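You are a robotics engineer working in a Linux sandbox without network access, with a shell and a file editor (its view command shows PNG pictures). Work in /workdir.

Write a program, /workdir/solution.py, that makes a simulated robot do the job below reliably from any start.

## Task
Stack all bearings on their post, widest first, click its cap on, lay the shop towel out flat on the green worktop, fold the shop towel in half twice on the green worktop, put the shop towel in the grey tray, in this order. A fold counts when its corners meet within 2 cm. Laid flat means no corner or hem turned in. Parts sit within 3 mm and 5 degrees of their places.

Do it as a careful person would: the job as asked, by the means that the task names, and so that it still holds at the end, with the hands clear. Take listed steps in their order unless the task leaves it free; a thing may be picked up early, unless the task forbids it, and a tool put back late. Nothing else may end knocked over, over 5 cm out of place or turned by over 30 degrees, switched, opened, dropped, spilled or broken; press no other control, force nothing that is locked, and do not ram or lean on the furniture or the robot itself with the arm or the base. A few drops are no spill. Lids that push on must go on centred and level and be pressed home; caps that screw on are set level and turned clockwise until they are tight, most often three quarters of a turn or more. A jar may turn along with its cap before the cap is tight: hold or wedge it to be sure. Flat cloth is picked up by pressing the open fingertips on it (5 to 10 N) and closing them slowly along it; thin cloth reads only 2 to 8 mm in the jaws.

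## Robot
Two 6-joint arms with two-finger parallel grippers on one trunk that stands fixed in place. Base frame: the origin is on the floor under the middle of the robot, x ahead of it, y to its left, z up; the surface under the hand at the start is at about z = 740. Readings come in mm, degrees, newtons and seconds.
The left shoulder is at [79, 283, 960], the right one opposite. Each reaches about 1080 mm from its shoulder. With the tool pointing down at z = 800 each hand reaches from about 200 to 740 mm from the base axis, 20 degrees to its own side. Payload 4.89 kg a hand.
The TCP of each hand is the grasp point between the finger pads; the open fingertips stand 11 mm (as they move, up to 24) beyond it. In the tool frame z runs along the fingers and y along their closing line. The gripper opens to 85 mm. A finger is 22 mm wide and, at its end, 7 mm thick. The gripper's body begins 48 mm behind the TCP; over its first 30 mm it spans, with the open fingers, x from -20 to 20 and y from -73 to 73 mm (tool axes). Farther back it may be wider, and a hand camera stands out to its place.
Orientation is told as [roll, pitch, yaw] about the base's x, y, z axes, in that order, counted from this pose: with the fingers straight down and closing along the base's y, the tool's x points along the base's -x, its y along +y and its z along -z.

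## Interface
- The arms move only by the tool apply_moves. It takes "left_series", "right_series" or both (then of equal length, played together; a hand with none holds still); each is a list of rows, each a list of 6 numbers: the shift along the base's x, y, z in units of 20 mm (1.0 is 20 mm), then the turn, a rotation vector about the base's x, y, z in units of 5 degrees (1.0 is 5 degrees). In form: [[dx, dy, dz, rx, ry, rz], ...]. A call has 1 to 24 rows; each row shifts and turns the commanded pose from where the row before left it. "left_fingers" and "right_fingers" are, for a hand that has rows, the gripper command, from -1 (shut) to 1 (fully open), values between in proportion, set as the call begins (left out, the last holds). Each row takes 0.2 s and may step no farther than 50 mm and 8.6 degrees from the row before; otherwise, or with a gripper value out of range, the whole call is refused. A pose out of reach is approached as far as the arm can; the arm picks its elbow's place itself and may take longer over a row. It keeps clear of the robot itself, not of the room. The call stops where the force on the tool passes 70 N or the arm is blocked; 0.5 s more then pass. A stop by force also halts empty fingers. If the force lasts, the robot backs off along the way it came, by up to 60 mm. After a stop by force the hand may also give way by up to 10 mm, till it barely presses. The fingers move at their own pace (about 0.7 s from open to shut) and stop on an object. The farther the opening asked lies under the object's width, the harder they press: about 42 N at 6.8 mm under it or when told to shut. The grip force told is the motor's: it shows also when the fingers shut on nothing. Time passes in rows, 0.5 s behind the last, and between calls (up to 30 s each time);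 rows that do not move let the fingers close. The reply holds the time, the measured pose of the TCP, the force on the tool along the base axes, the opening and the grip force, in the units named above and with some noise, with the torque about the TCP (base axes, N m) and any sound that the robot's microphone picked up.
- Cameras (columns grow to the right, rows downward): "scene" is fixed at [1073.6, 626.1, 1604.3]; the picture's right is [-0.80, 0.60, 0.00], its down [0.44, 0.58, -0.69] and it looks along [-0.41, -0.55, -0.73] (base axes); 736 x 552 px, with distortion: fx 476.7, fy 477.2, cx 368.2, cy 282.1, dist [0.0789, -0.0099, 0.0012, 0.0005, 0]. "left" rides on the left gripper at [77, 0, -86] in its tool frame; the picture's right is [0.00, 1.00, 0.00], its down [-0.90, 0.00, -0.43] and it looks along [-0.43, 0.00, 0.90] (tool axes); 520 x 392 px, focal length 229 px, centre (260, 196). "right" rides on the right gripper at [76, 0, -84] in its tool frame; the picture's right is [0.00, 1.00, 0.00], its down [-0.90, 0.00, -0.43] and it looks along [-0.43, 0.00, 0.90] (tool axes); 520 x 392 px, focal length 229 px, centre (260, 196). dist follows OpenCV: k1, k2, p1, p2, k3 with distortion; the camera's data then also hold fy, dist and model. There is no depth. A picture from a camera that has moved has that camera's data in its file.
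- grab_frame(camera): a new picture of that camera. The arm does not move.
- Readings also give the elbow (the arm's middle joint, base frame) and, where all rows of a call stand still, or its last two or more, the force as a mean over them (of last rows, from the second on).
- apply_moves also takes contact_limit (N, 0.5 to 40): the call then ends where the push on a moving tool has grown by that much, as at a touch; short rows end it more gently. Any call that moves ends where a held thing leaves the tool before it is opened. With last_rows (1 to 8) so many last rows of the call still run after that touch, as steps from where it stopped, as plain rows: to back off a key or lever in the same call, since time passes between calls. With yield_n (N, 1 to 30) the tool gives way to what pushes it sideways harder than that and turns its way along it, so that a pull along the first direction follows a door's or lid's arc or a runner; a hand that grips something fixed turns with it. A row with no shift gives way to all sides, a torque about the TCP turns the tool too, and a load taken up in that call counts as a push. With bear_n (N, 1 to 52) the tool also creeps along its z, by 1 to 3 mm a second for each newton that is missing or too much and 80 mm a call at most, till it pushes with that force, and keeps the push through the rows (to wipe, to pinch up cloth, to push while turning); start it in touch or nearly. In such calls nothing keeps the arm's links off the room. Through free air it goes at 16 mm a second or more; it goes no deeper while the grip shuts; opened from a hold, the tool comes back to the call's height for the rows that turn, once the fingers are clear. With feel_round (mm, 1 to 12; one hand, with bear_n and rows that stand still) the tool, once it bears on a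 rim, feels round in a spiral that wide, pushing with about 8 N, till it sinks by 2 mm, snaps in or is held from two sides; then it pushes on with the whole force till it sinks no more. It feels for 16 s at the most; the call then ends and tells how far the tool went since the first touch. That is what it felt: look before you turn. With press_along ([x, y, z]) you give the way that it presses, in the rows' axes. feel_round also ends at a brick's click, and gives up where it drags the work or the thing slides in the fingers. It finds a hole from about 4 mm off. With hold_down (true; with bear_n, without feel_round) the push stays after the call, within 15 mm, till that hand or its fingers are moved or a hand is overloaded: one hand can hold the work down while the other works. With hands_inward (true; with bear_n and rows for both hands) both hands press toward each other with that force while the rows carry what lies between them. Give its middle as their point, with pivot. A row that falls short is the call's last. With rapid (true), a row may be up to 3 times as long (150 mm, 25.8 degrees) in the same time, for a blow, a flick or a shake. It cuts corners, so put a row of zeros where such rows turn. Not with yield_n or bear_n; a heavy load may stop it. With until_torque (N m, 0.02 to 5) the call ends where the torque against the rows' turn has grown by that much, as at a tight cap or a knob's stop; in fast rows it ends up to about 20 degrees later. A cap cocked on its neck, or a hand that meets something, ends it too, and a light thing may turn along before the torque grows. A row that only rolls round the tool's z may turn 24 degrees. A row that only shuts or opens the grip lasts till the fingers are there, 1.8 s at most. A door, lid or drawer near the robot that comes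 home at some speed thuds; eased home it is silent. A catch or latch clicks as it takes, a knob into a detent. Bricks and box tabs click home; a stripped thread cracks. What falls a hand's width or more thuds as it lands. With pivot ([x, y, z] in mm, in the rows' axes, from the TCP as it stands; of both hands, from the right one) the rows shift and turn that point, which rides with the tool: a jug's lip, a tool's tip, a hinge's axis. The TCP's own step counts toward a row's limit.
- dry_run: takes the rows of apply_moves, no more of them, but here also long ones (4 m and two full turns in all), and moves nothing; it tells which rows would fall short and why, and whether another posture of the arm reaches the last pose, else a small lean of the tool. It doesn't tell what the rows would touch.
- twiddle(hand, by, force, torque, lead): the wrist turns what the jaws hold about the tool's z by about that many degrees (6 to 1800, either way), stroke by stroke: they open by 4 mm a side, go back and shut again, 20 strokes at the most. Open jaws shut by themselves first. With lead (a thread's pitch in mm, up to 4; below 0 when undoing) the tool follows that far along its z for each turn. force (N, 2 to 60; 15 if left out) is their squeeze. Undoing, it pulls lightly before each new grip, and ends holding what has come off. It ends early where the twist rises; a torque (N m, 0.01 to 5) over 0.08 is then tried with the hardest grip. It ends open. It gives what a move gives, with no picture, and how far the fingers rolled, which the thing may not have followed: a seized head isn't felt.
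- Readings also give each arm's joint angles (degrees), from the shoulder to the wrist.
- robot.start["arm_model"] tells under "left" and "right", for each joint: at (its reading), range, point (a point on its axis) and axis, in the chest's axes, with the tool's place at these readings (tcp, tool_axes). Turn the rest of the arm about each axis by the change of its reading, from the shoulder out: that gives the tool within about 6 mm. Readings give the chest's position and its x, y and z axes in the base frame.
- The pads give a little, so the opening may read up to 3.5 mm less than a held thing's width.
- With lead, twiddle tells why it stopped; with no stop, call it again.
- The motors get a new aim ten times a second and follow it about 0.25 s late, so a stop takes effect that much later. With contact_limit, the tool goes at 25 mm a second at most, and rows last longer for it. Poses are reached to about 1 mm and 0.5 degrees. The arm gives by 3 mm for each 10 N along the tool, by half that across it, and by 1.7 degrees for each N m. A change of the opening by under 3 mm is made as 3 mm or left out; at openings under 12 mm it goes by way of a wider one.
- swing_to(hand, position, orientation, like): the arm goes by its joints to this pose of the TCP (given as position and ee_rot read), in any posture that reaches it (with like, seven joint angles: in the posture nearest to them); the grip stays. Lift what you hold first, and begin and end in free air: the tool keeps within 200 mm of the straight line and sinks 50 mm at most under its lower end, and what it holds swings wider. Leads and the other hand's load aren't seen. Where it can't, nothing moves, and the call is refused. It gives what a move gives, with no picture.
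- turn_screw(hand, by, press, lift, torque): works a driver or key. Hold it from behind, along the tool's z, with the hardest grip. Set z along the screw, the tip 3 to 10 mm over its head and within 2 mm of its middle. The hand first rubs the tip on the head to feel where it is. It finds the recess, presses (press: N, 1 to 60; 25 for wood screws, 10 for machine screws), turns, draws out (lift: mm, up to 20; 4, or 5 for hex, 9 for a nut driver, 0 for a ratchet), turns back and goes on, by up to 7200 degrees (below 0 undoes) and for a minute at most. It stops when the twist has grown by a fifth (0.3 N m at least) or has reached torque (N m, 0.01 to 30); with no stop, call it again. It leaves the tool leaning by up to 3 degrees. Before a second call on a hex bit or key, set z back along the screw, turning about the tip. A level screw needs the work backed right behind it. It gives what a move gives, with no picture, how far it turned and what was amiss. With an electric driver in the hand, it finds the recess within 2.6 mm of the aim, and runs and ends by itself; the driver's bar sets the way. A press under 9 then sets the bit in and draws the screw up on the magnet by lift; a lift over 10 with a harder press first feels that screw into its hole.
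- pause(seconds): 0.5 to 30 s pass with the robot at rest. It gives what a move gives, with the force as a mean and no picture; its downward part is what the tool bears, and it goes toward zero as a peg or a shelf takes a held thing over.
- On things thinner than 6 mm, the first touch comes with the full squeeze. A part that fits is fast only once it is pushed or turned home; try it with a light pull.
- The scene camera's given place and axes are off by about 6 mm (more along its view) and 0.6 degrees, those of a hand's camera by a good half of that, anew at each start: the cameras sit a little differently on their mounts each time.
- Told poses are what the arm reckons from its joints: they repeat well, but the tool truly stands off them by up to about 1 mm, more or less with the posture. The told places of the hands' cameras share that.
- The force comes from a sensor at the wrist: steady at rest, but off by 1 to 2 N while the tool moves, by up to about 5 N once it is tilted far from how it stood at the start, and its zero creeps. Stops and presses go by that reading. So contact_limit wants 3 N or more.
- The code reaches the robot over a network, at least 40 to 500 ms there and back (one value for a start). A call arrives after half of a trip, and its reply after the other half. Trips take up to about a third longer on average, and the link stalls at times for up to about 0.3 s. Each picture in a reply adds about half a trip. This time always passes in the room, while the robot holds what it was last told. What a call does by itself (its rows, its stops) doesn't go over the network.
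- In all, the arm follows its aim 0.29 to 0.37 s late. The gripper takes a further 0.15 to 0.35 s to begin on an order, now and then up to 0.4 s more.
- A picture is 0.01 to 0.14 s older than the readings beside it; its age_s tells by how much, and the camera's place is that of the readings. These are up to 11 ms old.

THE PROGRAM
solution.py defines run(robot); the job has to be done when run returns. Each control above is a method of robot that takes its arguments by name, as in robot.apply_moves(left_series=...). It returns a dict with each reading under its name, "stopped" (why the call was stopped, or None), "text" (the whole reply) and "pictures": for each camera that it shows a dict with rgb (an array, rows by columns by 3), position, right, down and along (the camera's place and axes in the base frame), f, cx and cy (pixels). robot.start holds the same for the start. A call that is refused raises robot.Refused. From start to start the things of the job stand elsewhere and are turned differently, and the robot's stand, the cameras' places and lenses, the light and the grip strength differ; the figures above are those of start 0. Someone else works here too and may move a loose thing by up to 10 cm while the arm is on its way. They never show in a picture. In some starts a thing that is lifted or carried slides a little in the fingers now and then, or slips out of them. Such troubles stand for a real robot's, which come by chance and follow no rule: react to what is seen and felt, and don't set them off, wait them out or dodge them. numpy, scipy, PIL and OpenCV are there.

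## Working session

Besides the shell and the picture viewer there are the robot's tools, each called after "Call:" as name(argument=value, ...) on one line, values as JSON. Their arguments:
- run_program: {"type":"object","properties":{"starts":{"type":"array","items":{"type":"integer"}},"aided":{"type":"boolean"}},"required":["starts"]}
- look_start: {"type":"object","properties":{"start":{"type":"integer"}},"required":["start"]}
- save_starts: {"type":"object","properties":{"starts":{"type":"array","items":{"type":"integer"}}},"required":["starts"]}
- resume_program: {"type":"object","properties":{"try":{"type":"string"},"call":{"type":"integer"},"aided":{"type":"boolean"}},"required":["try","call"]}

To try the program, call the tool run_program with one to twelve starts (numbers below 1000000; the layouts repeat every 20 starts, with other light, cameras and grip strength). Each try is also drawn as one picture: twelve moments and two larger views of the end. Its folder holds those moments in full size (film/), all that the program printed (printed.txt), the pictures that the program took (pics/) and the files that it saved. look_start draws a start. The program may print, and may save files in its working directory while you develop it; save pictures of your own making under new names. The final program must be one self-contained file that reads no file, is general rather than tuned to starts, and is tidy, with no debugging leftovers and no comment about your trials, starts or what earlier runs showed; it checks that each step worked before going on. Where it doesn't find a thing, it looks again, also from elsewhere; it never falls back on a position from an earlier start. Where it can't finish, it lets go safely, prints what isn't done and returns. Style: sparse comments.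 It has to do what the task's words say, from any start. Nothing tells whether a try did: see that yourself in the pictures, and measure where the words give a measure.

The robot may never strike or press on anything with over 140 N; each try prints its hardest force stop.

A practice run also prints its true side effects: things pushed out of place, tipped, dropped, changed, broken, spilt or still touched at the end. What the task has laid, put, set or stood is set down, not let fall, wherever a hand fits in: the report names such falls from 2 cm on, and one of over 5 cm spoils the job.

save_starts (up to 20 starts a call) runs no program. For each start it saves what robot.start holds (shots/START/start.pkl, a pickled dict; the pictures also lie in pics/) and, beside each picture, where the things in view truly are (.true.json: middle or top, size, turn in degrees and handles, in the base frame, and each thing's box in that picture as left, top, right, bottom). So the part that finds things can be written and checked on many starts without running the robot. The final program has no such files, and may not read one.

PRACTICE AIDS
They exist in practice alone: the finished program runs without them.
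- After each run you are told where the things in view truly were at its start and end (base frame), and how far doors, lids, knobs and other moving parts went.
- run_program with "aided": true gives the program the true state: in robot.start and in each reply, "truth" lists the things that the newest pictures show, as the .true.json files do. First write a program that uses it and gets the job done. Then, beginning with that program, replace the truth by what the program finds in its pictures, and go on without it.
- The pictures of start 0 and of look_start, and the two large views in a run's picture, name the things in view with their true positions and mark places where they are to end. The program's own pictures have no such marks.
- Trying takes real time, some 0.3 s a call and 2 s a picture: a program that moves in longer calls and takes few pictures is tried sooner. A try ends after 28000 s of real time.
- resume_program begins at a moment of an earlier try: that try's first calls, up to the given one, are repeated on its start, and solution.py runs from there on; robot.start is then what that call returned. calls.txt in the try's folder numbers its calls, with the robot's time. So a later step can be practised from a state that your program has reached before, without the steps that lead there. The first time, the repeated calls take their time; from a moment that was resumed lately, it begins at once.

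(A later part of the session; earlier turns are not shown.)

```bash
cd /workdir && cat src/p5_cloth.py src/p6_towel.py
```

```text
TOWEL = 400.0
CHECK = 50.0
STRIPE = 5.0


def cloth_mask(plan):
    """The largest patch of red checks, with the pale stripes along its hems."""
    red, yellow, light = chroma(plan.rgb)
    core = morph((red > 0.075) & (yellow < 0.55 * red) & plan.seen, cv2.MORPH_OPEN, 5)
    core = ndimage.binary_fill_holes(largest(morph(core, cv2.MORPH_CLOSE, 17)))
    if not core.any():
        return core
    rim = morph(core, cv2.MORPH_DILATE, 13) & (red > -0.005) & (yellow < np.maximum(0.085, 0.8 * red)) & plan.seen
    rim &= (red > 0.03) | (light > np.median(light[core]))
    return ndimage.binary_fill_holes(largest(morph(core | rim, cv2.MORPH_OPEN, 3)))


class Cloth:
    """The towel's outline in a plan, and the corners that lie free on the worktop."""

    def __init__(self, plan):
        self.plan, self.mask = plan, cloth_mask(plan)
        self.found = self.whole = self.mask.sum() > 0.04 * TOWEL ** 2
        if not self.found:
            return
        self.whole = plan.seen[morph(self.mask, cv2.MORPH_DILATE, 7)].all() and not (
            self.mask[[0, -1]].any() or self.mask[:, [0, -1]].any())
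        self.points = plan.place(np.argwhere(self.mask))
        self.centre = self.points.mean(0)
        self.cover = len(self.points) / TOWEL ** 2
        self.box = rectangle(plan.outline(self.mask))
        self.fill = len(self.points) / self.box.sides.prod()
        self.edge = self.evenly(plan.outline(self.mask))
        self.stripes = self.paleness()
        self.corners = self.free_corners()
        self.frame = [self.box_corner(*signs) for signs in ((-1, -1), (-1, 1), (1, 1), (1, -1))]
        self.sides = [norm(a.tip - b.tip) for a, b in zip(self.frame, self.frame[1:] + self.frame[:1])]

    def paleness(self):
        """A mix of red and green in which towel and worktop are equally dark and the stripes stand out."""
        rgb = cv2.GaussianBlur(self.plan.rgb, (0, 0), 0.8)
        beside = morph(self.mask, cv2.MORPH_DILATE, 25) & ~self.mask & self.plan.seen
        contrast = np.median(rgb[self.mask], 0) - np.median(rgb[beside], 0)
        mix = np.clip(contrast[0] / max(-contrast[1], 1.0), 1.0, 4.0)
        return np.log(rgb[..., 0] + mix * rgb[..., 1] + 20)

    @staticmethod
    def evenly(outline):
        """The outline smoothed, anticlockwise, one point a millimetre."""
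        if cv2.contourArea(outline.astype(np.float32), True) < 0:
            outline = outline[::-1]
        outline = ndimage.gaussian_filter1d(outline, 1.2, axis=0, mode="wrap")
        closed = np.vstack([outline, outline[:1]])
        run = np.r_[0, np.cumsum(np.linalg.norm(np.diff(closed, axis=0), axis=1))]
        at = np.arange(0, run[-1], 1.0)
        return np.stack([np.interp(at, run, closed[:, k]) for k in (0, 1)], 1)

    def around(self, point, radius=35):
        """The way into the cloth from a point of its outline, and the share of cloth about it."""
        near = self.points[np.linalg.norm(self.points - point, axis=1) < radius]
        return unit(near.mean(0) - point), len(near) / (np.pi * radius ** 2)

    def box_corner(self, *signs):
        """Where the two hems near a corner of the box would meet, and how far the cloth falls short of it."""
        inward = -np.array(signs)[:, None] * self.box.axes
        rough = self.box.centre - self.box.sides / 2 @ inward
        local = (self.edge - rough) @ inward.T
        lines = []
        for k in (0, 1):
            hem = self.edge[(local[:, k] > 38) & (local[:, k] < 140) & (local[:, 1 - k] < np.minimum(local[:, k], 50))]
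            if len(hem) < 40:
                return Item(tip=rough, hems=inward, inward=unit(inward.sum(0)), end=rough, blunt=np.inf)
            line = cv2.fitLine(hem.astype(np.float32), cv2.DIST_L1, 0, 0.01, 0.01).ravel().astype(float)
            lines.append((line[2:], line[:2] * np.sign(line[:2] @ inward[k])))
        (a, u), (b, v) = lines
        tip = a + u * np.linalg.lstsq(np.c_[u, -v], b - a, rcond=None)[0][0]
        end = self.edge[np.linalg.norm(self.edge - tip, axis=1).argmin()]
        blunt = norm(end - tip) * (self.plan.values(self.mask * 1.0, tip[None])[0] < 0.5)
        return Item(tip=tip, hems=np.array([u, v]), inward=unit(u + v), end=end, blunt=blunt)

    def free_corners(self):
        edge, n = self.edge, len(self.edge)
        ahead, behind = np.roll(edge, -25, 0) - edge, np.roll(edge, 25, 0) - edge
        angle = (np.degrees(np.arctan2(behind[:, 1], behind[:, 0]) - np.arctan2(ahead[:, 1], ahead[:, 0]))) % 360
        corners = []
        for k in np.flatnonzero((angle == ndimage.minimum_filter1d(angle, 31, mode="wrap")) & (angle < 125)):
            lines, bent = [], 0.0
            for way in (1, -1):
                arm = edge[(k + way * np.arange(6, 38)) % n]
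                along = np.linalg.svd(arm - arm.mean(0))[2][0]
                along = along * np.sign(along @ (arm[-1] - arm[0]))
                lines.append((arm.mean(0), along))
                bent = max(bent, float(np.std((arm - arm.mean(0)) @ perp(along))))
            (a, u), (b, v) = lines
            skew = abs(np.degrees(np.arcsin(np.clip(u @ v, -1, 1))))
            if skew > 28 or bent > 2.5:
                continue
            tip = a + u * np.linalg.solve(np.c_[u, -v], b - a)[0]
            blunt = norm(tip - edge[k])
            match, lined = self.pattern(tip, u, v)
            quality = match - 0.008 * skew - 0.08 * bent - 0.03 * max(0.0, blunt - 3)
            corners.append(Item(tip=tip, hems=(u, v), inward=unit(u + v), kind=sum(lined) % 2, quality=quality))
        return sorted(corners, key=lambda c: -c.quality)

    def pattern(self, tip, u, v):
        """How well the checks fit a true corner here, and which of its hems carry a stripe."""
        s = np.arange(1.5, 64.0)
        patch = tip + s[:, None, None] * u + s[None, :, None] * v
        valid = self.plan.values(self.mask.astype(np.float32), patch) > 0.99
        if valid.mean() < 0.5:
            return 0.0, (0, 0)
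        seen = self.plan.values(self.stripes, patch)
        seen = seen - ndimage.gaussian_filter(seen * valid, 9) / (ndimage.gaussian_filter(valid * 1.0, 9) + 1e-6)
        seen = seen[valid] - seen[valid].mean()
        best = (0.0, (0, 0))
        for lined in itertools.product((0, 1), repeat=2):
            for slack in itertools.product((-2.0, 0.0, 2.0), repeat=2):
                bands = []
                for has, off in zip(lined, slack):
                    middles = (STRIPE / 2 + 0.5, CHECK + 2 + off) if has else (CHECK - 1 + off,)
                    bands.append(sum(np.exp(-0.5 * ((s - m) / 2.6) ** 2) for m in middles))
                model = np.maximum(bands[0][:, None], bands[1][None, :])[valid]
                best = max(best, (float(unit(model - model.mean()) @ unit(seen)), lined))
        return best

    def top_corner(self, corner):
        """Where the checks of the uppermost layer put its corner, near a given one."""
        offsets, across, lines = np.arange(-24.0, 25), np.arange(26.0, 116, 3), []
        for u, v in (corner.hems, corner.hems[::-1]):
            slopes = np.linspace(-0.12, 0.12, 9)
            depth = offsets[:, None, None, None] + slopes[:, None, None] * across + np.array([[CHECK + 1], [2 * CHECK + 1]])
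            on, before, behind = (self.plan.values(self.stripes, corner.tip + (depth[..., None] + aside) * u + across[:, None] * v)
                                  for aside in (0, -7, 7))
            fit = (on - np.maximum(before, behind)).mean((2, 3))
            best, slope_index = np.unravel_index(fit.argmax(), fit.shape)
            lines.append(offsets[best] + slopes[slope_index] * 35)
        return corner.tip + np.array(lines) @ corner.hems


def corner_seen(view, corner, z):
    """A corner of the towel as a near view shows its hems, or None if there is none close to where it is expected."""
    plan = Plan([view], corner.tip - 110, corner.tip + 110, z)
    mask, steps, shift = cloth_mask(plan) * 1.0, np.arange(-40.0, 40), np.zeros(2)
    for k in (0, 1):
        rays = corner.tip + np.arange(28.0, 70, 2)[:, None, None] * corner.hems[1 - k] + steps[:, None] * corner.hems[k]
        inside, seen = plan.values(mask, rays) > 0.5, plan.values(plan.seen * 1.0, rays) > 0.99
        first = inside.argmax(1)
        clear = (first > 4) & seen[np.arange(len(first)), first - 4]
        shift[k] = np.median(steps[first[clear]]) - 0.5 if clear.sum() > 4 else np.nan
    if np.isnan(shift).all():
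        return None
    return Item(**{**vars(corner), "tip": corner.tip + np.nan_to_num(shift) @ corner.hems, "shift": shift})
LAYER = 1.4
HOVER = 150.0
TOUCH = TOP + tip_reach(0)
SQUARE = np.array([(1, 1), (1, -1), (-1, -1), (-1, 1)])
PARK = {"left": pose((430, 470), 1050), "right": pose((430, -520), 1050)}


def hold_at(point, inward, depth=19.0, width=44.0, layers=1, kind=None, worth=0.0):
    """A pinch at the towel's outline: one finger just outside it, the other pushing cloth against it."""
    return Item(point=point, inward=inward, xy=point + depth * inward, width=width, layers=layers, kind=kind,
                worth=worth, step=(layers - 0.6) * LAYER * (depth < width / 2))


class ClothHands:
    """What the two hands do with cloth."""

    def __init__(self, rig, bench):
        self.rig, self.bench = rig, bench

    @property
    def spot(self):
        """Where the open towel is to lie."""
        return self.bench.place_for(max(425, self.bench.front + 25) + TOWEL / 2, TOWEL / 2 * SQUARE)

    def rise(self, hands=HANDS):
        low = {hand: at_height(p, TOUCH + HOVER) for hand in hands if (p := self.rig.pose(hand))[2] < TOUCH + HOVER - 12}
        if low:
            self.rig.follow({hand: [p] for hand, p in low.items()})

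    def go(self, poses, openings=None):
        """Up above the post, then across."""
        self.rise(poses)
        return self.rig.travel(poses, openings)

    def glide(self, ends, rows):
        """Moves from pose to pose in a number of rows, starting and ending gently."""
        starts = {hand: self.rig.pose(hand) for hand in ends}
        return self.rig.follow({h: starts[h] + eased(rows)[:, None] * (p - starts[h]) for h, p in ends.items()})

    def survey(self, layers=1, place=None, views=()):
        """The towel as seen from above, with any views already taken; if it is not all in sight, the worktop is searched."""
        rig, bench = self.rig, self.bench
        x, y = self.spot if place is None else place
        views, z = list(views), bench.floor((x, y)) + 0.6 + LAYER * layers
        for stand in pose((max(x - 70, 380), y), 1090, pitch=8), pose((min(x + 190, 760), y), 1070, pitch=5):
            self.go({"left": PARK["left"], "right": stand}, WIDE_OPEN)
            views.append(rig.look("right"))
        bench.find_tray(views)
        cloth = Cloth(Plan(views, (bench.front - 20, y - 330), (x + 380, y + 330), z))
        if not cloth.whole:
            views += overview(rig)
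            half = bench.worktop.sides / 2 + 20
            cloth = Cloth(Plan(views, bench.worktop.centre - half, bench.worktop.centre + half, z))
        dbg_views("survey", views, spot=(x, y), front=bench.front, mount=rig.mount, z=z)
        dbg_towel("survey")
        if not cloth.found:
            raise Unfinished("the towel is not in sight")
        dbg("survey", _COUNT["survey"], rig.state["clock"], cloth.cover, cloth.fill, np.round(cloth.sides), np.array([c.blunt for c in cloth.frame]), cloth.box.centre, heading(cloth.box.axes[0]), bench.clearance(cloth.edge).min())
        dbg_cloth(cloth)
        return cloth

    def stances(self, hand, hold, later=0.0):
        """Poses for a pinch, the outer finger lower by the cloth's thickness; first the one that suits a later turn."""
        middle = self.rig.neutral_yaw(hand, hold.xy) - later / 2
        yaw = middle + wrap(heading(hold.inward) + 90 - middle, 180)
        lean = np.degrees(hold.step / (hold.width + 7))
        poses = [pose(hold.xy, self.bench.floor(hold.xy) + tip_reach(0), y, roll=lean * (direction(y + 90) @ hold.inward))
                 for y in (yaw, yaw - 180 * np.sign(yaw - middle))]
        return [p for p in poses if abs(p[5] - middle) + abs(later) / 2 < 172 and self.bench.clear(p, hold.width)]

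    def arrange(self, holds, later=None, sequel=None):
        """Poses for taking the holds such that the arms can also follow the sequel, or None."""
        options = [self.stances(hand, hold, (later or {}).get(hand, 0.0)) for hand, hold in holds.items()]
        for choice in itertools.product(*options):
            poses = dict(zip(holds, choice))
            after = sequel(poses) if sequel else dict.fromkeys(poses, ())
            if after and self.rig.reaches({hand: [shifted(p, dz=HOVER), p, *after[hand]] for hand, p in poses.items()}):
                return poses
        return None

    def hover(self, poses, openings):
        return self.go({hand: shifted(p, dz=HOVER) for hand, p in poses.items()}, openings)

    def press_on(self, holds, poses, widths):
        """From above, presses the parted fingertips on the cloth; False if something else is in their way."""
        rig = self.rig
        near = {h: shifted(p, dz=4 + LAYER * holds[h].layers + tip_reach(widths[h]) - tip_reach(0)) for h, p in poses.items()}
        rig.move({hand: shifted(p, dz=22) for hand, p in near.items()}, widths, step=32)
        rig.move(near, step=8, contact_limit=14)
        rig.stay(poses, 6, bear_n=8)
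        return all(rig.pose(hand)[2] < p[2] + 22 and rig.opening(hand) < widths[hand] + 5 for hand, p in poses.items())

    def pinch(self, holds, poses, attempts=2):
        """Presses the fingertips on the cloth and shuts them; True if every hand has cloth."""
        rig, todo = self.rig, dict(poses)
        for attempt in range(attempts):
            if not self.press_on(holds, todo, {hand: holds[hand].width + 8 * attempt for hand in todo}):
                return False
            rig.stay(todo, 3, dict.fromkeys(todo, 0), bear_n=8)
            rig.move({hand: shifted(p, dz=14) for hand, p in todo.items()}, dict.fromkeys(todo, 0), step=8)
            if any(rig.opening(hand) > 4.5 for hand in todo):
                rig.stay(todo, 3, dict.fromkeys(todo, 0))
            todo = {h: shifted(p, *(3 * holds[h].inward)) for h, p in todo.items() if not self.has_cloth(h)}
            if not todo:
                return True
        rig.grip(dict.fromkeys(todo, 50))
        return False

    def sweep_up(self, holds, poses):
        """A pinch that shifts no layer: the inner fingertip stays where it presses, the outer one sweeps the edge up to it."""
        rig, width = self.rig, max(hold.width for hold in holds.values())
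        if not self.press_on(holds, poses, dict.fromkeys(holds, width)):
            return False
        for opening in (*np.linspace(width, 13, int(width / 8))[1:], 0):
            ways = {}
            for hand, hold in holds.items():
                lean = poses[hand][3] * min(2.0, (width + 7) / (opening + 7))
                xy = tips(poses[hand])[:2] + (width - max(opening, 3)) / 2 * hold.inward
                ways[hand] = at_height(by_tips(xy, 0, poses[hand][5], roll=lean), rig.pose(hand)[2])
            rig.move(ways, dict.fromkeys(holds, opening), step=2.5, bear_n=8)
            if any(rig.opening(hand) > max(opening + 3, 7) for hand in holds):
                rig.stay(holds, 2, dict.fromkeys(holds, opening), bear_n=8)
        rig.move({hand: shifted(rig.pose(hand), dz=14) for hand in holds}, dict.fromkeys(holds, 0), step=8)
        return all(map(self.has_cloth, holds))

    def has_cloth(self, hand):
        return 0.95 < self.rig.opening(hand) < 16

    def let_go(self, hands, opening=32):
        self.rig.grip(dict.fromkeys(hands, opening))
        self.rise(hands)

    def smooth(self, corner, layers=1):
        """With one fingertip, strokes a corner outward just above the cloth and pats it down."""
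        rig, straight = self.rig, unit(corner.tip - corner.end - 8 * corner.inward)
        hands = sorted(HANDS, key=lambda hand: -SIDE[hand] * straight[1])
        for hand, swerve, width in itertools.product(hands, (0, 25, -25), (60, -60)):
            out = turned(straight, swerve)
            end = corner.tip - 13 * straight
            back = -max(42, 2 * corner.blunt + 14) * out
            hold = hold_at(end, -np.sign(width) * out, abs(width) / 2 + 3.5, abs(width))
            hold.step = 11.0
            poses = self.arrange({hand: hold}, sequel=lambda p: {hand: [shifted(p[hand], *back)]})
            if not poses:
                continue
            low = shifted(poses[hand], dz=hold.step / 2 + tip_reach(hold.width) - tip_reach(0) + 3.2 + layers * LAYER)
            dbg("smooth", corner.tip, corner.blunt, hand, swerve, width)
            if self.hover({hand: shifted(low, *back)}, {hand: hold.width}):
                if rig.move({hand: [shifted(low, *back, dz=dz) for dz in (40, 10, 0)]}) and rig.move({hand: low}, step=10):
                    rig.stay([hand], 3, bear_n=3, press_along=DOWN)
                rig.move({hand: [shifted(low, dz=dz) for dz in (6, 30)]})
                self.go({hand: PARK[hand]})
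            return True
        return False

    def slide(self, cloth, goal, angle, layers):
        """Presses the towel and slides it to the goal, turning it where there is room; one hand will do once it is small."""
        rig, start = self.rig, cloth.box.centre
        if layers == 4:
            opening, presses = 85, {"right": (np.zeros(2), rig.neutral_yaw("right", goal) + angle / 2)}
        else:
            lever = np.array([0.0, 130.0] if layers == 1 else [-140.0, 25.0])
            opening, presses = 30, {hand: (SIDE[hand] * lever, heading(lever) - 90 - 90 * SIDE[hand]) for hand in HANDS}
        low = TOP + tip_reach(opening) + layers * LAYER - 1.5
        outline = (cloth.edge[::15] - start).T

        def stages(via):
            legs = ((start, 0), (via, 0), (via, angle), (goal, angle))
            return [(start, 0.0)] + [(a + t * (b - a), u + t * (v - u)) for (a, u), (b, v) in zip(legs, legs[1:])
                                     for t in eased(2 + int(norm(b - a) / 22 + abs(v - u) / 7))]

        def ways_by(via):
            return {hand: [pose(middle + turned(lever, a - angle), low, yaw + a - angle) for middle, a in stages(via)]
                    for hand, (lever, yaw) in presses.items()}

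        def bother(via):
            room = [self.bench.clearance(middle + turned(outline[..., None], a)).min() for middle, a in stages(via)]
            stretch = max(norm(p[:2] - ARM_BASE[hand]) for hand, way in ways_by(via).items() for p in way)
            return np.maximum(0, 14 - np.array(room)).sum() + 0.05 * (norm(via - start) + norm(goal - via)) + 10 * max(0, stretch - REACH)

        vias = [goal] + [start + shift for shift in itertools.product(range(-90, 271, 30), range(-150, 121, 15))]
        for via in sorted(vias, key=bother)[:10] + [goal]:
            ways = ways_by(via)
            if rig.reaches({hand: [shifted(way[0], dz=HOVER), *way[::3], way[-1]] for hand, way in ways.items()}):
                dbg("slide", start, via, goal, angle, bother(via))
                if not self.hover({hand: way[0] for hand, way in ways.items()}, dict.fromkeys(ways, opening)):
                    return False
                if rig.move({hand: [shifted(way[0], dz=dz) for dz in (40, 10, 0)] for hand, way in ways.items()}, step=24):
                    rig.stay(ways, 4, bear_n=4)
                    rig.follow({hand: [at_height(p, rig.pose(hand)[2]) for p in way] for hand, way in ways.items()}, bear_n=4)
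                rig.move({hand: [shifted(rig.pose(hand), dz=dz) for dz in (20, HOVER)] for hand in ways})
                return True
        return False
```

```bash
cd /workdir && cat src/p7_flat.py src/p8_fold.py src/p9_main.py; cat dev/dbg.py
```

```text
def is_open(cloth):
    return cloth.cover > 0.9 and min(cloth.sides) > 0.92 * TOWEL and max(cloth.sides) < 1.05 * TOWEL


def is_flat(cloth):
    return (is_open(cloth) and cloth.cover > 0.95 and min(cloth.sides) > 0.955 * TOWEL
            and all(corner.blunt < 11.5 for corner in cloth.frame))


class Spreader(ClothHands):
    """Lays the towel out flat: takes it by two points, stretches it in the air and draws it out, till it is."""

    def __init__(self, rig, bench):
        super().__init__(rig, bench)
        self.chance = np.random.default_rng(1)
        self.placed, self.released = [], []
        self.doubt = 0.05

    def holds(self, cloth):
        """Places to take the towel by: its corners, as far as they are known, and points of its outline."""
        corners = [hold_at(c.tip, c.inward, kind=c.kind, worth=min(c.quality, 0.7) / 0.7)
                   for c in cloth.corners if c.quality > 0.36]
        if is_open(cloth):
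            sure = [any(norm(hold.point - c.tip) < 20 for hold in corners) for c in cloth.frame]
            return [hold_at(c.end, c.inward, kind=k % 2, worth=max(0.0, 0.7 - c.blunt / 35) + 0.3 * sure[k])
                    for k, c in enumerate(cloth.frame)], []
        for place, kind in self.placed:
            near = cloth.edge[np.linalg.norm(cloth.edge - place, axis=1) < 45]
            if len(near) and all(norm(c.point - place) > 60 for c in corners):
                point = min(near[::3], key=lambda p: cloth.around(p)[1])
                corners.append(hold_at(point, cloth.around(point)[0], 22, 50, kind=kind, worth=0.6))
        others = []
        for point in cloth.edge[::20]:
            inward, share = cloth.around(point)
            if share < 0.53 and all(norm(c.point - point) > 70 for c in corners):
                others.append(hold_at(point, inward, 22, 54, worth=0.5 - share))
        return corners, others

    def pairs(self, cloth):
        """Holds for the left and the right hand, and whether they turn the towel over; the most promising first."""
        corners, others = self.holds(cloth)
        rated, luck = [], 0.5 if is_open(cloth) else self.chance.normal(0, self.doubt)
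        for a, b in itertools.combinations(corners + others, 2):
            chord, hem = b.xy - a.xy, a.kind is not None and b.kind is not None
            if norm(chord) < 150 or hem and (a.kind == b.kind or norm(chord) > TOWEL + 10):
                continue
            rating = a.worth + b.worth + min(norm(chord), 330) / 400
            rating -= 1.2 * (sum(any(norm(hold.xy - place) < 60 for place in self.released) for hold in (a, b)) == 2)
            if a.kind is not None:
                rating += 2.0 if hem else 0.8 * min(abs(unit(chord) @ perp(unit(cloth.centre - a.xy))), 0.55) / 0.55
            for left, right in ((a, b), (b, a)):
                across = unit(left.xy - right.xy)
                flips = (cloth.centre - left.xy) @ perp(across) < 0
                if across[1] > -0.35:
                    bonus = 0.25 * across[1] + flips * (0.7 * hem + luck) + self.chance.normal(0, 0.05)
                    rated.append((rating + bonus, {"left": left, "right": right}, flips))
        return [entry[1:] for entry in sorted(rated, key=lambda r: -r[0])]

    @staticmethod
    def turns(holds, flips):
        """How far each wrist turns between taking the towel and laying it out."""
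        chord = holds["left"].xy - holds["right"].xy
        slants = {hand: wrap(heading(hold.inward) - heading(chord) + 90) for hand, hold in holds.items()}
        return {hand: wrap(90 - heading(chord)) - 2 * angle * (flips and abs(angle) < 70) for hand, angle in slants.items()}

    def abreast(self, centre, z, span, angle, yaws):
        """Poses of the hands at the ends of a chord that points from the right hand to the left."""
        poses = {}
        for hand, yaw in yaws.items():
            xy = centre + SIDE[hand] * span / 2 * direction(angle)
            middle = self.rig.neutral_yaw(hand, xy)
            poses[hand] = pose(xy, z, np.clip(yaw, middle - 168, middle + 168))
        return poses

    def lifting(self, poses, turns):
        """The way from a pinch up to where the towel hangs free, across the place for it."""
        chord = (poses["left"] - poses["right"])[:2]
        start, angle, span = (poses["left"] + poses["right"])[:2] / 2, heading(chord), norm(chord)
        aloft, slack = self.spot - (150, 0), max(min(span, 300), 0.8 * span)
        path = [self.abreast(start + t * (aloft - start), TOUCH + 14 + min(1.0, 0.25 + t) * (TOWEL + 6),
                             span + t * (slack - span), angle + t * wrap(90 - angle),
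                             {hand: poses[hand][5] + t * turns[hand] for hand in HANDS}) for t in np.r_[0, eased(10)]]
        return {hand: [p[hand] for p in path] for hand in HANDS}

    def laying(self, span, yaws):
        """The way that draws the hanging towel out, away from the robot; it is shallow where the hem lands."""
        end = self.spot + (TOWEL / 2 - 24, 0)
        path = [self.abreast(end - ((1 - t) * (TOWEL + 60), 0),
                             TOUCH + np.interp(t, (0, 0.03, 0.27, 0.98), (TOWEL + 20, TOWEL + 2, TOWEL - 52, 14)),
                             min(span, np.interp(t, (0.45, 0.8), (span, TOWEL + 10))), 90, yaws) for t in np.r_[0, eased(22)]]
        return {hand: [p[hand] for p in path] for hand in yaws}

    def choose(self, cloth):
        """Holds, poses and wrist turns for spreading; one hand alone if the towel is folded or too far for the other."""
        folded = cloth.cover < 0.62 and cloth.fill > 0.87 and self.chance.random() < 0.8
        for holds, flips in [] if folded else self.pairs(cloth)[:16]:
            turns = self.turns(holds, flips)

            def sequel(poses):
                up = self.lifting(poses, turns)
                down = self.laying(350, {hand: poses[hand][5] + turns[hand] for hand in HANDS})
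                return {hand: [up[hand][5], up[hand][-1], down[hand][0], down[hand][-1]] for hand in HANDS}

            poses = self.arrange(holds, turns, sequel)
            if poses:
                dbg("spread", [(h.xy.round(), h.kind, round(float(h.worth), 2)) for h in holds.values()], np.round(list(turns.values())), flips)
                return holds, poses, turns
        top_layer = [hold_at(c.end, c.inward, 75, 64, 3) for c in cloth.frame]
        by_outline = sorted(itertools.chain(*self.holds(cloth)), key=lambda hold: -hold.worth)[:8]
        for hold, hand in itertools.product(top_layer + by_outline if folded else by_outline + top_layer, HANDS[::-1]):
            poses = self.arrange({hand: hold})
            if poses:
                dbg("spread alone", hand, hold.xy.round(), folded)
                return {hand: hold}, poses, {hand: -poses[hand][5]}
        raise Unfinished("the towel is out of reach")

    def stretch(self):
        """Draws the hands apart till the cloth is taut."""
        ends = {hand: self.rig.pose(hand) for hand in HANDS}
        chord = (ends["left"] - ends["right"])[:2]
        extra = (1.4 * TOWEL - norm(chord)) / 2 * unit(chord)
        self.rig.move({hand: shifted(p, *(SIDE[hand] * extra)) for hand, p in ends.items()}, step=6, contact_limit=3.5)

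    def spread(self, cloth):
        rig = self.rig
        holds, poses, turns = self.choose(cloth)
        self.placed, self.released = [], []
        self.doubt = min(self.doubt + 0.12, 0.9)
        if not self.hover(poses, {hand: hold.width for hand, hold in holds.items()}):
            return
        self.pinch(holds, poses, 3)
        if any(map(self.has_cloth, holds)):
            if len(holds) == 2:
                rig.follow(self.lifting(poses, turns))
            else:
                self.glide({hand: shifted(p, dz=TOWEL + 20) for hand, p in poses.items()}, 10)
        if len(holds) == 2 and all(map(self.has_cloth, holds)):
            self.stretch()
        holding = [hand for hand in holds if self.has_cloth(hand)]
        span = norm((rig.pose("left") - rig.pose("right"))[:2]) - 8 if len(holding) == 2 else 0.0
        dbg("   taut", span, holding)
        if len(holding) == 1:
            self.go({hand: PARK[hand] for hand in HANDS if hand not in holding}, None)
        if holding:
            path = self.laying(span, {hand: poses[hand][5] + turns[hand] for hand in holding})
            self.glide({hand: way[0] for hand, way in path.items()}, 7)
            rig.follow({hand: way[:1] * 2 + way for hand, way in path.items()})
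            self.released = [rig.pose(hand)[:2] for hand in holding]
            known = [hand for hand in holding if holds[hand].kind is not None and self.has_cloth(hand)]
            self.placed = [(rig.pose(hand)[:2] + (12, 12 * SIDE[hand]), holds[hand].kind) for hand in known if len(known) == 1]
        self.let_go(holds)

    def in_place(self, cloth):
        room = self.bench.clearance(self.spot + 1.96 * (cloth.edge - cloth.box.centre) / 2).min()
        return (self.bench.clearance(cloth.edge).min() > min(room - 6, 0) and abs(heading(cloth.box.axes[0])) < 6
                and abs(cloth.box.centre[0] - self.spot[0]) < 25 and abs(cloth.box.centre[1] - self.spot[1]) < 30)

    def flatten(self, tries):
        """Gives the towel as it lies flat, with the corners by which it was drawn out on its far side."""
        for _ in range(tries):
            cloth = self.survey()
            rough = [c for c in cloth.frame if c.blunt > 11.5 or any(norm(c.tip - place) < 70 for place in self.released)]
            if rough and is_open(cloth) and max(c.blunt for c in rough) < 60:
                self.go(PARK)
                for corner in rough:
                    self.smooth(corner)
                cloth = self.survey()
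            if is_flat(cloth) and self.released and not self.in_place(cloth):
                self.slide(cloth, self.spot, -heading(cloth.box.axes[0]), 1)
                cloth = self.survey()
            if is_flat(cloth) and self.released and self.in_place(cloth):
                return cloth
            self.spread(cloth)
        raise Unfinished("the towel does not lie flat")


# For folding one layer and two: how much of a corner is taken into the fingers, how far it reaches past them once
# it is let go, and the height of the way at each share of its length.
FOLDS = {1: Item(bite=34.0, flap=19.0, arc=((0, 0.1, 0.3, 0.4, 0.55, 1), (0, 32, 90, 97, 76, 0))),
         2: Item(bite=36.0, flap=25.0, arc=((0, 0.1, 0.25, 0.4, 0.65, 0.8, 1), (0, 30, 55, 55, 12, 3, 0)))}


def has_size(cloth, length, width):
    """Whether the towel lies as a clean rectangle of about this size."""
    sides = np.sort(cloth.box.sides)
    return abs(sides[1] - length) < 30 and abs(sides[0] - width) < 30 and cloth.fill > 0.86


class Folder(ClothHands):
    """Folds the towel toward the robot, turns it, folds it again and draws it into the tray."""

    open_side = "right"
    by_corner = False

    @staticmethod
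    def ends(cloth):
        """The near corners and the far corners, by hand."""
        return [dict(zip(HANDS, (cloth.frame[left], cloth.frame[right]))) for left, right in ((1, 0), (2, 3))]

    def plan(self, movers, targets, layers):
        """How the hands can carry two corners onto the other two, or None."""
        bite = FOLDS[layers].bite
        holds = {hand: hold_at(c.tip, c.inward, bite / 2 - 2, bite + 4, layers) for hand, c in movers.items()}
        turns = {hand: wrap(heading(-targets[hand].inward) - heading(movers[hand].inward)) for hand in HANDS}
        plan = Item(**vars(FOLDS[layers]), movers=movers, targets=dict(targets), holds=holds, turns=turns,
                    z=TOP + layers * LAYER, span=norm(movers["left"].tip - movers["right"].tip) - 1.4 * bite + 5)

        def outline(hand, p, tilt):
            return [shifted(p, dz=HOVER), p, *self.way(plan, hand, p, tilt, (0.35, 0.8, 1.0))]

        def options(hand):
            stances = sorted(self.stances(hand, holds[hand], turns[hand]), key=lambda p: -SIDE[hand] * axes(p)[1, 0])
            for tilt, p in itertools.product((20, 10, 0), stances):
                way = self.way(plan, hand, p, tilt, np.linspace(0.1, 1, 19))
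                if min(self.bench.gap(q, 14) for q in (*way, backed(way[-1], 35))) > 3:
                    if self.rig.reaches({hand: outline(hand, p, tilt)}, alone=True):
                        yield p, tilt

        for choice in itertools.product(*(itertools.islice(options(hand), 2) for hand in HANDS)):
            if self.rig.reaches({hand: outline(hand, *option) for hand, option in zip(HANDS, choice)}):
                plan.poses, plan.tilts = (dict(zip(HANDS, column)) for column in zip(*choice))
                dbg("fold", layers, "near" if movers["left"].inward[0] > 0 else "far", [(round(p[5]), tilt) for p, tilt in choice])
                return plan
        dbg("fold", layers, None)
        return None

    @staticmethod
    def way(plan, hand, start, tilt, shares):
        """Poses on the way of a fold: up and over, then low and flat, so that the upper half comes down taut."""
        yaw, target = start[5] + plan.turns[hand], plan.targets[hand]
        inset = (norm(plan.targets["left"].tip - plan.targets["right"].tip) - plan.span) / 2
        a, b = tips(start), np.r_[target.tip + (plan.flap, inset) @ target.hems, plan.z + 20]
        roll = tilt * (direction(yaw + 90) @ target.inward)
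        points = [a + s * (b - a) + np.interp(s, *plan.arc) * UP for s in shares]
        return [by_tips(point, point[2], np.interp(s, (0.05, 0.8), (start[5], yaw)), roll=np.interp(s, (0.5, 0.97), (start[3], roll)))
                for s, point in zip(shares, points)]

    def corners_seen(self, corners, z):
        views = {hand: self.rig.look(hand) for hand in HANDS}
        dbg_views("corners", views.values(), mount=self.rig.mount, corners=corners, z=z)
        seen = {hand: corner_seen(views[hand], corners[hand], z) for hand in HANDS}
        dbg_corners(self.rig, "seen")
        dbg("   seen", *[(corners[h].tip, seen[h] and seen[h].shift, round(corners[h].blunt), tips(self.rig.pose(h)), self.rig.opening(h)) for h in HANDS], self.rig.force("left"))
        return seen

    def fold(self, plan):
        """True if the corners were taken and carried over."""
        rig = self.rig
        if not self.hover(plan.poses, {hand: hold.width for hand, hold in plan.holds.items()}):
            return False
        seen = self.corners_seen(plan.movers, plan.z)
        if not all(corner and norm(corner.tip - plan.movers[hand].tip) < 14 for hand, corner in seen.items()):
            return False
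        held = self.sweep_up(plan.holds, {h: shifted(p, *(seen[h].tip - plan.movers[h].tip)) for h, p in plan.poses.items()})
        dbg_views("pinched", [rig.look(hand) for hand in HANDS], mount=rig.mount)
        dbg_corners(rig, "pinched")
        dbg("   tips", *[tips(rig.pose(h)) for h in HANDS], *[rig.opening(h) for h in HANDS], rig.force("left"))
        if not held:
            self.let_go(HANDS, 50)
            return False
        starts = {hand: rig.pose(hand) for hand in HANDS}
        plan.span = norm(tips(starts["left"]) - tips(starts["right"])) + 3
        rig.follow({hand: self.way(plan, hand, starts[hand], plan.tilts[hand], 0.8 * eased(20)) for hand in HANDS})
        drifts = {h: c.shift[0] for h, c in self.corners_seen(plan.targets, plan.z).items() if c and abs(c.shift[0]) < 35}
        for hand, corner in plan.targets.items():
            drift = drifts.get(hand, next(iter(drifts.values()), 0.0))
            plan.targets[hand] = Item(**{**vars(corner), "tip": corner.tip + drift * corner.hems[0]})
        rig.follow({hand: self.way(plan, hand, starts[hand], plan.tilts[hand], 0.8 + 0.2 * eased(7)) for hand in HANDS})
        dbg_views("landed", [rig.look(hand) for hand in HANDS], mount=rig.mount, targets=plan.targets, z=plan.z)
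        dbg_corners(rig, "landed")
        dbg("   landed", *[(plan.targets[h].tip, tips(rig.pose(h)), rig.opening(h)) for h in HANDS], rig.force("left"))
        rig.stay(HANDS, 3, dict.fromkeys(HANDS, 14))
        away = {hand: backed(rig.pose(hand), 35) for hand in HANDS}
        rig.move(away, step=12)
        dbg_views("backed", [rig.look(hand) for hand in HANDS], mount=rig.mount, targets=plan.targets, z=plan.z)
        rig.move({hand: pose(p, TOUCH + HOVER, p[5]) for hand, p in away.items()}, WIDE_OPEN)
        return True

    def halve(self, cloth, layers):
        """Folds once; gives the towel as it then lies, or None if it did not come out right."""
        rig, width = self.rig, TOWEL / layers
        for _ in range(3):
            if layers == 2:
                goal = self.bench.place_for(self.spot[0], SQUARE * (TOWEL / 2, TOWEL / 4))
                angle = 90 * (cloth.box.sides[1] > cloth.box.sides[0]) - heading(cloth.box.axes[0])
                if abs(angle) > 8 or norm(cloth.box.centre - goal) > 25:
                    self.slide(cloth, goal, angle, layers)
                    cloth = self.survey(layers, goal)
                    dbg_gaps("slid")
            if not has_size(cloth, TOWEL, width):
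                return None
            self.go(PARK)
            near, far = self.ends(cloth)
            plan = abs(cloth.box.sides[0] - TOWEL) < 30 and (self.plan(far, near, layers) or layers == 1 and self.plan(near, far, layers))
            if plan and self.fold(plan):
                away = bool(plan.movers["left"].inward[0] > 0)
                if layers == 1:
                    self.open_side = "left" if away else "right"
                place = cloth.box.centre + (TOWEL / 4 if away else -TOWEL / 4, 0)
                cloth = self.survey(2 * layers, place, [rig.look(hand) for hand in HANDS])
                dbg_gaps(f"fold{layers}")
                dbg("   ends", *[(plan.targets[h].tip, c.tip, cloth.top_corner(c), round(c.blunt)) for h, c in self.ends(cloth)[away].items()])
                return cloth if has_size(cloth, width, TOWEL / 2) else None
            cloth = self.survey(layers, cloth.box.centre)
        return None

    def way_in(self, middle):
        """The direction in which to enter the tray from a place, and where to line up for it."""
        tray = self.bench.tray
        square = TOWEL / 4 * SQUARE @ tray.axes
        ways = [(way, tray.centre - 275 * way) for way in (*tray.axes, *-tray.axes)]
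        if self.by_corner:
            ways = [(way, tray.centre - 360 * way) for way in SQUARE @ tray.axes / np.sqrt(2)]
        return max(ways, key=lambda w: 3 * min(self.bench.clearance(w[1] + square).min(), 0) - 0.5 * norm(w[1] - middle))

    def drawing(self, start, way):
        """The hand's way from a pinch at the towel's fold: over the rim, across the tray, and down."""
        tray = self.bench.tray
        wall, end = (192, 118) if self.by_corner else (135, 88)
        rim, stop = tray.centre - wall * way, tray.centre + end * way
        marks = [(rim - 5 * way, 60), (rim + 60 * way, 66), (stop - 70 * way, 60), (stop, 22)]
        return [start] + [pose(xy, TOUCH + lift, start[5]) for xy, lift in marks if (xy - start[:2]) @ way > 5]

    def draw_in(self, cloth, way):
        """Takes the folded towel by the middle of its last fold and draws it into the tray."""
        rig, bench = self.rig, self.bench
        outward = max((*cloth.box.axes, *-cloth.box.axes), key=lambda axis: axis @ way)
        edge = cloth.box.centre + outward * np.percentile((cloth.edge - cloth.box.centre) @ outward, 88)
        holds = {"right": hold_at(edge, -outward, 18, 48, 4)}
        if self.by_corner:
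            corner = min(cloth.frame, key=lambda c: c.inward @ way)
            holds = {"right": hold_at(corner.end, corner.inward, 18, 48, 4)}
        poses = self.arrange(holds, sequel=lambda p: {"right": self.drawing(p["right"], way)})
        dbg("draw", holds["right"].point, way, poses and poses["right"], self.by_corner)
        if not poses or not self.hover(poses, {"right": 48}):
            return
        if self.sweep_up(holds, poses):
            dbg_corners(rig, "pinched")
            dbg_gaps("pinched")
            for leg in self.drawing(rig.pose("right"), way)[1:]:
                rig.move({"right": leg}, step=10)
                dbg_views("draw", [rig.look(hand) for hand in HANDS], mount=rig.mount)
                dbg_corners(rig, "leg")
                dbg_gaps("leg")
        self.let_go(["right"], 30)

    def stow(self, cloth):
        """Puts the folded towel in the tray; True if it then lies there, still folded."""
        rig, bench = self.rig, self.bench
        self.go({"left": PARK["left"], "right": pose(bench.tray.centre + (40, 0), 1060, pitch=15)}, {"right": 85})
        bench.find_tray([rig.look("right")])
        way, line_up = self.way_in(cloth.box.centre)
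        outward = cloth.box.axes[0]
        if self.by_corner:
            outward = unit(cloth.box.axes[0] - SIDE[self.open_side] * cloth.box.axes[1])
        self.slide(cloth, line_up, wrap(heading(way) - heading(outward)), 4)
        cloth = self.survey(4, line_up)
        dbg_gaps("lined")
        self.go({"left": pose((bench.tray.centre[0], bench.tray.centre[1] + 620), 1120, -90, -25)})
        self.draw_in(cloth, way)
        self.go({"right": pose(bench.tray.centre + (40, 0), TOUCH + HOVER, pitch=15)}, {"right": 85})
        cloth = self.survey(4, bench.tray.centre, [rig.look("right")])
        dbg_gaps("tray")
        dbg("   in tray", outside(bench.tray, cloth.edge).max())
        return has_size(cloth, TOWEL / 2, TOWEL / 2) and outside(bench.tray, cloth.edge).max() < 0


def stack_and_cap(rig):
    job = StackJob(rig, find_bench(rig))
    for part in BEARINGS:
        job.stack(part)
    job.cap()
    job.rise()


def put_towel_away(rig):
    """Lays the towel out, folds it twice and stows it; begins anew if a step does not come out right."""
    bench = find_bench(rig)
    spreader, folder = Spreader(rig, bench), Folder(rig, bench)
    for _ in range(6):
        half = folder.halve(spreader.flatten(14), 1)
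        quarter = half and folder.halve(half[0], 2)
        if quarter and folder.stow(*quarter):
            return
        spreader.spread(spreader.survey())
    raise Unfinished("the towel is not folded in the tray")


def run(robot):
    rig = Rig(robot)
    try:
        stack_and_cap(rig)
        put_towel_away(rig)
    except (Unfinished, robot.Refused) as reason:
        print("Not done:", reason)
import builtins, pickle, time
import numpy as _np
_np.set_printoptions(precision=1, suppress=True, linewidth=220)
TRUTH = {}
def dbg(*a):
    with open("log.txt", "a") as f: builtins.print(*[round(float(x), 2) if isinstance(x, (float, _np.floating)) else x for x in a], file=f)
def dbg_if(c, *a):
    if c: dbg(*a)
def dbg_truth(r):
    t = r.get('truth') or []
    if isinstance(t, dict): t = t['things']
    for x in t: TRUTH[x['name']] = x
def dbg_towel(tag=''):
    t = TRUTH.get('shop towel')
    if t: dbg('   TRUE', tag, [[int(v) for v in c] for c in t['own_corners']], t['lies_open'], t['top_z'])
def dbg_move(rig, rows, fingers, options):
    s = rig.state
    dbg('      mv', s['clock'], len(next(iter(rows.values()))), {k[0]: round(float(v)) for k, v in (fingers or {}).items()} or '', {k: v for k, v in options.items() if k != 'rapid'} or '',
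        *[f"|{h[0]} {rig.pose(h)} F{rig.force(h)} o{s[h+'_opening']}/{s[h+'_finger_force']:.0f}" for h in rows], (s['stopped'] or '')[:110], *[f'{k}={v}' for k, v in s.items() if 'sound' in k or 'heard' in k])
_COUNT = {}
def dbg_save(tag, obj):
    _COUNT[tag] = _COUNT.get(tag, -1) + 1
    with open(f'{tag}_{_COUNT[tag]:02d}.pkl', 'wb') as f: pickle.dump((obj, dict(TRUTH)), f)
def dbg_views(tag, views, **extra):
    dbg_save(tag, dict(views=[(v.picture, v.tool, v.opening) for v in views], **extra))
def dbg_image(tag, rgb):
    import cv2
    _COUNT['i' + tag] = _COUNT.get('i' + tag, -1) + 1
    cv2.imwrite(f"{tag}_{_COUNT['i'+tag]:02d}.jpg", _np.clip(rgb, 0, 255).astype('uint8')[..., ::-1])
def draw_cloth(c, marks=(), truth=None):
    import cv2
    v = _np.clip(c.plan.rgb, 0, 255).astype('uint8').copy()
    P = lambda p: tuple(int(round(x)) for x in c.plan.cell(p[:2])[::-1])
    if c.found:
        cv2.polylines(v, [_np.array([P(p) for p in c.edge])], True, (255, 255, 255), 1)
        for k in c.corners:
            cv2.putText(v, f'{k.quality:.2f}/{k.kind}', P(k.tip + (-6, -30)), 0, 0.7, (255, 255, 0) if k.quality > 0.45 else (0, 0, 0), 2)
        cv2.putText(v, f'{c.cover:.2f} {c.box.sides[0]:.0f}x{c.box.sides[1]:.0f}', (5, v.shape[0] - 10), 0, 0.8, (255, 255, 0), 2)
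    t = truth or TRUTH.get('shop towel')
    if t:
        for i, p in enumerate(t['own_corners']): cv2.circle(v, P(p), 7, (0, 255, 255) if i % 2 else (255, 0, 255), 2)
    for p in marks: cv2.circle(v, P(p), 6, (0, 0, 255), -1)
    return v
def dbg_cloth(c, marks=()):
    dbg_image('cloth', draw_cloth(c, marks))
def dbg_peek(rig, tag):
    if 'truth' in rig.robot.start:
        dbg_truth(rig.robot.grab_frame(camera='scene')); dbg_towel(tag)
def dbg_corners(rig, tag):
    if 'truth' in rig.robot.start:
        for cam in ('right', 'left', 'scene'):
            r = rig.robot.grab_frame(camera=cam); dbg_truth(r)
            t = r.get('truth') or []
            if any(x['name'] == 'shop towel' for x in (t['things'] if isinstance(t, dict) else t)): break
        dbg_towel(tag)
        return _np.array(TRUTH['shop towel']['own_corners'])[:, :2]
def dbg_gaps(tag):
    t = TRUTH.get('shop towel')
    if t:
        C = _np.array(t["own_corners"])
        dbg('GAPS', tag, _np.sort([_np.linalg.norm(C[i] - C[j]) for i in range(4) for j in range(i)]).round(), t['lies_open'])
def dbg_fit(tag, f, *a):
    t = TRUTH.get(f.part.name if f.part.name != 'cap' else 'keeper cap')
    c = (f.top + f.foot) / 2
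    dbg('   FIT', tag, f.part.name[:5], 'n%02d' % _COUNT.get('look', -1), c, 'tilt', round(slant(f.normal)), 'score', getattr(f, 'score', 0.0), *(('err', c - t['centre'], 'ttilt', t.get('tilt')) if t else ()), *a)
```

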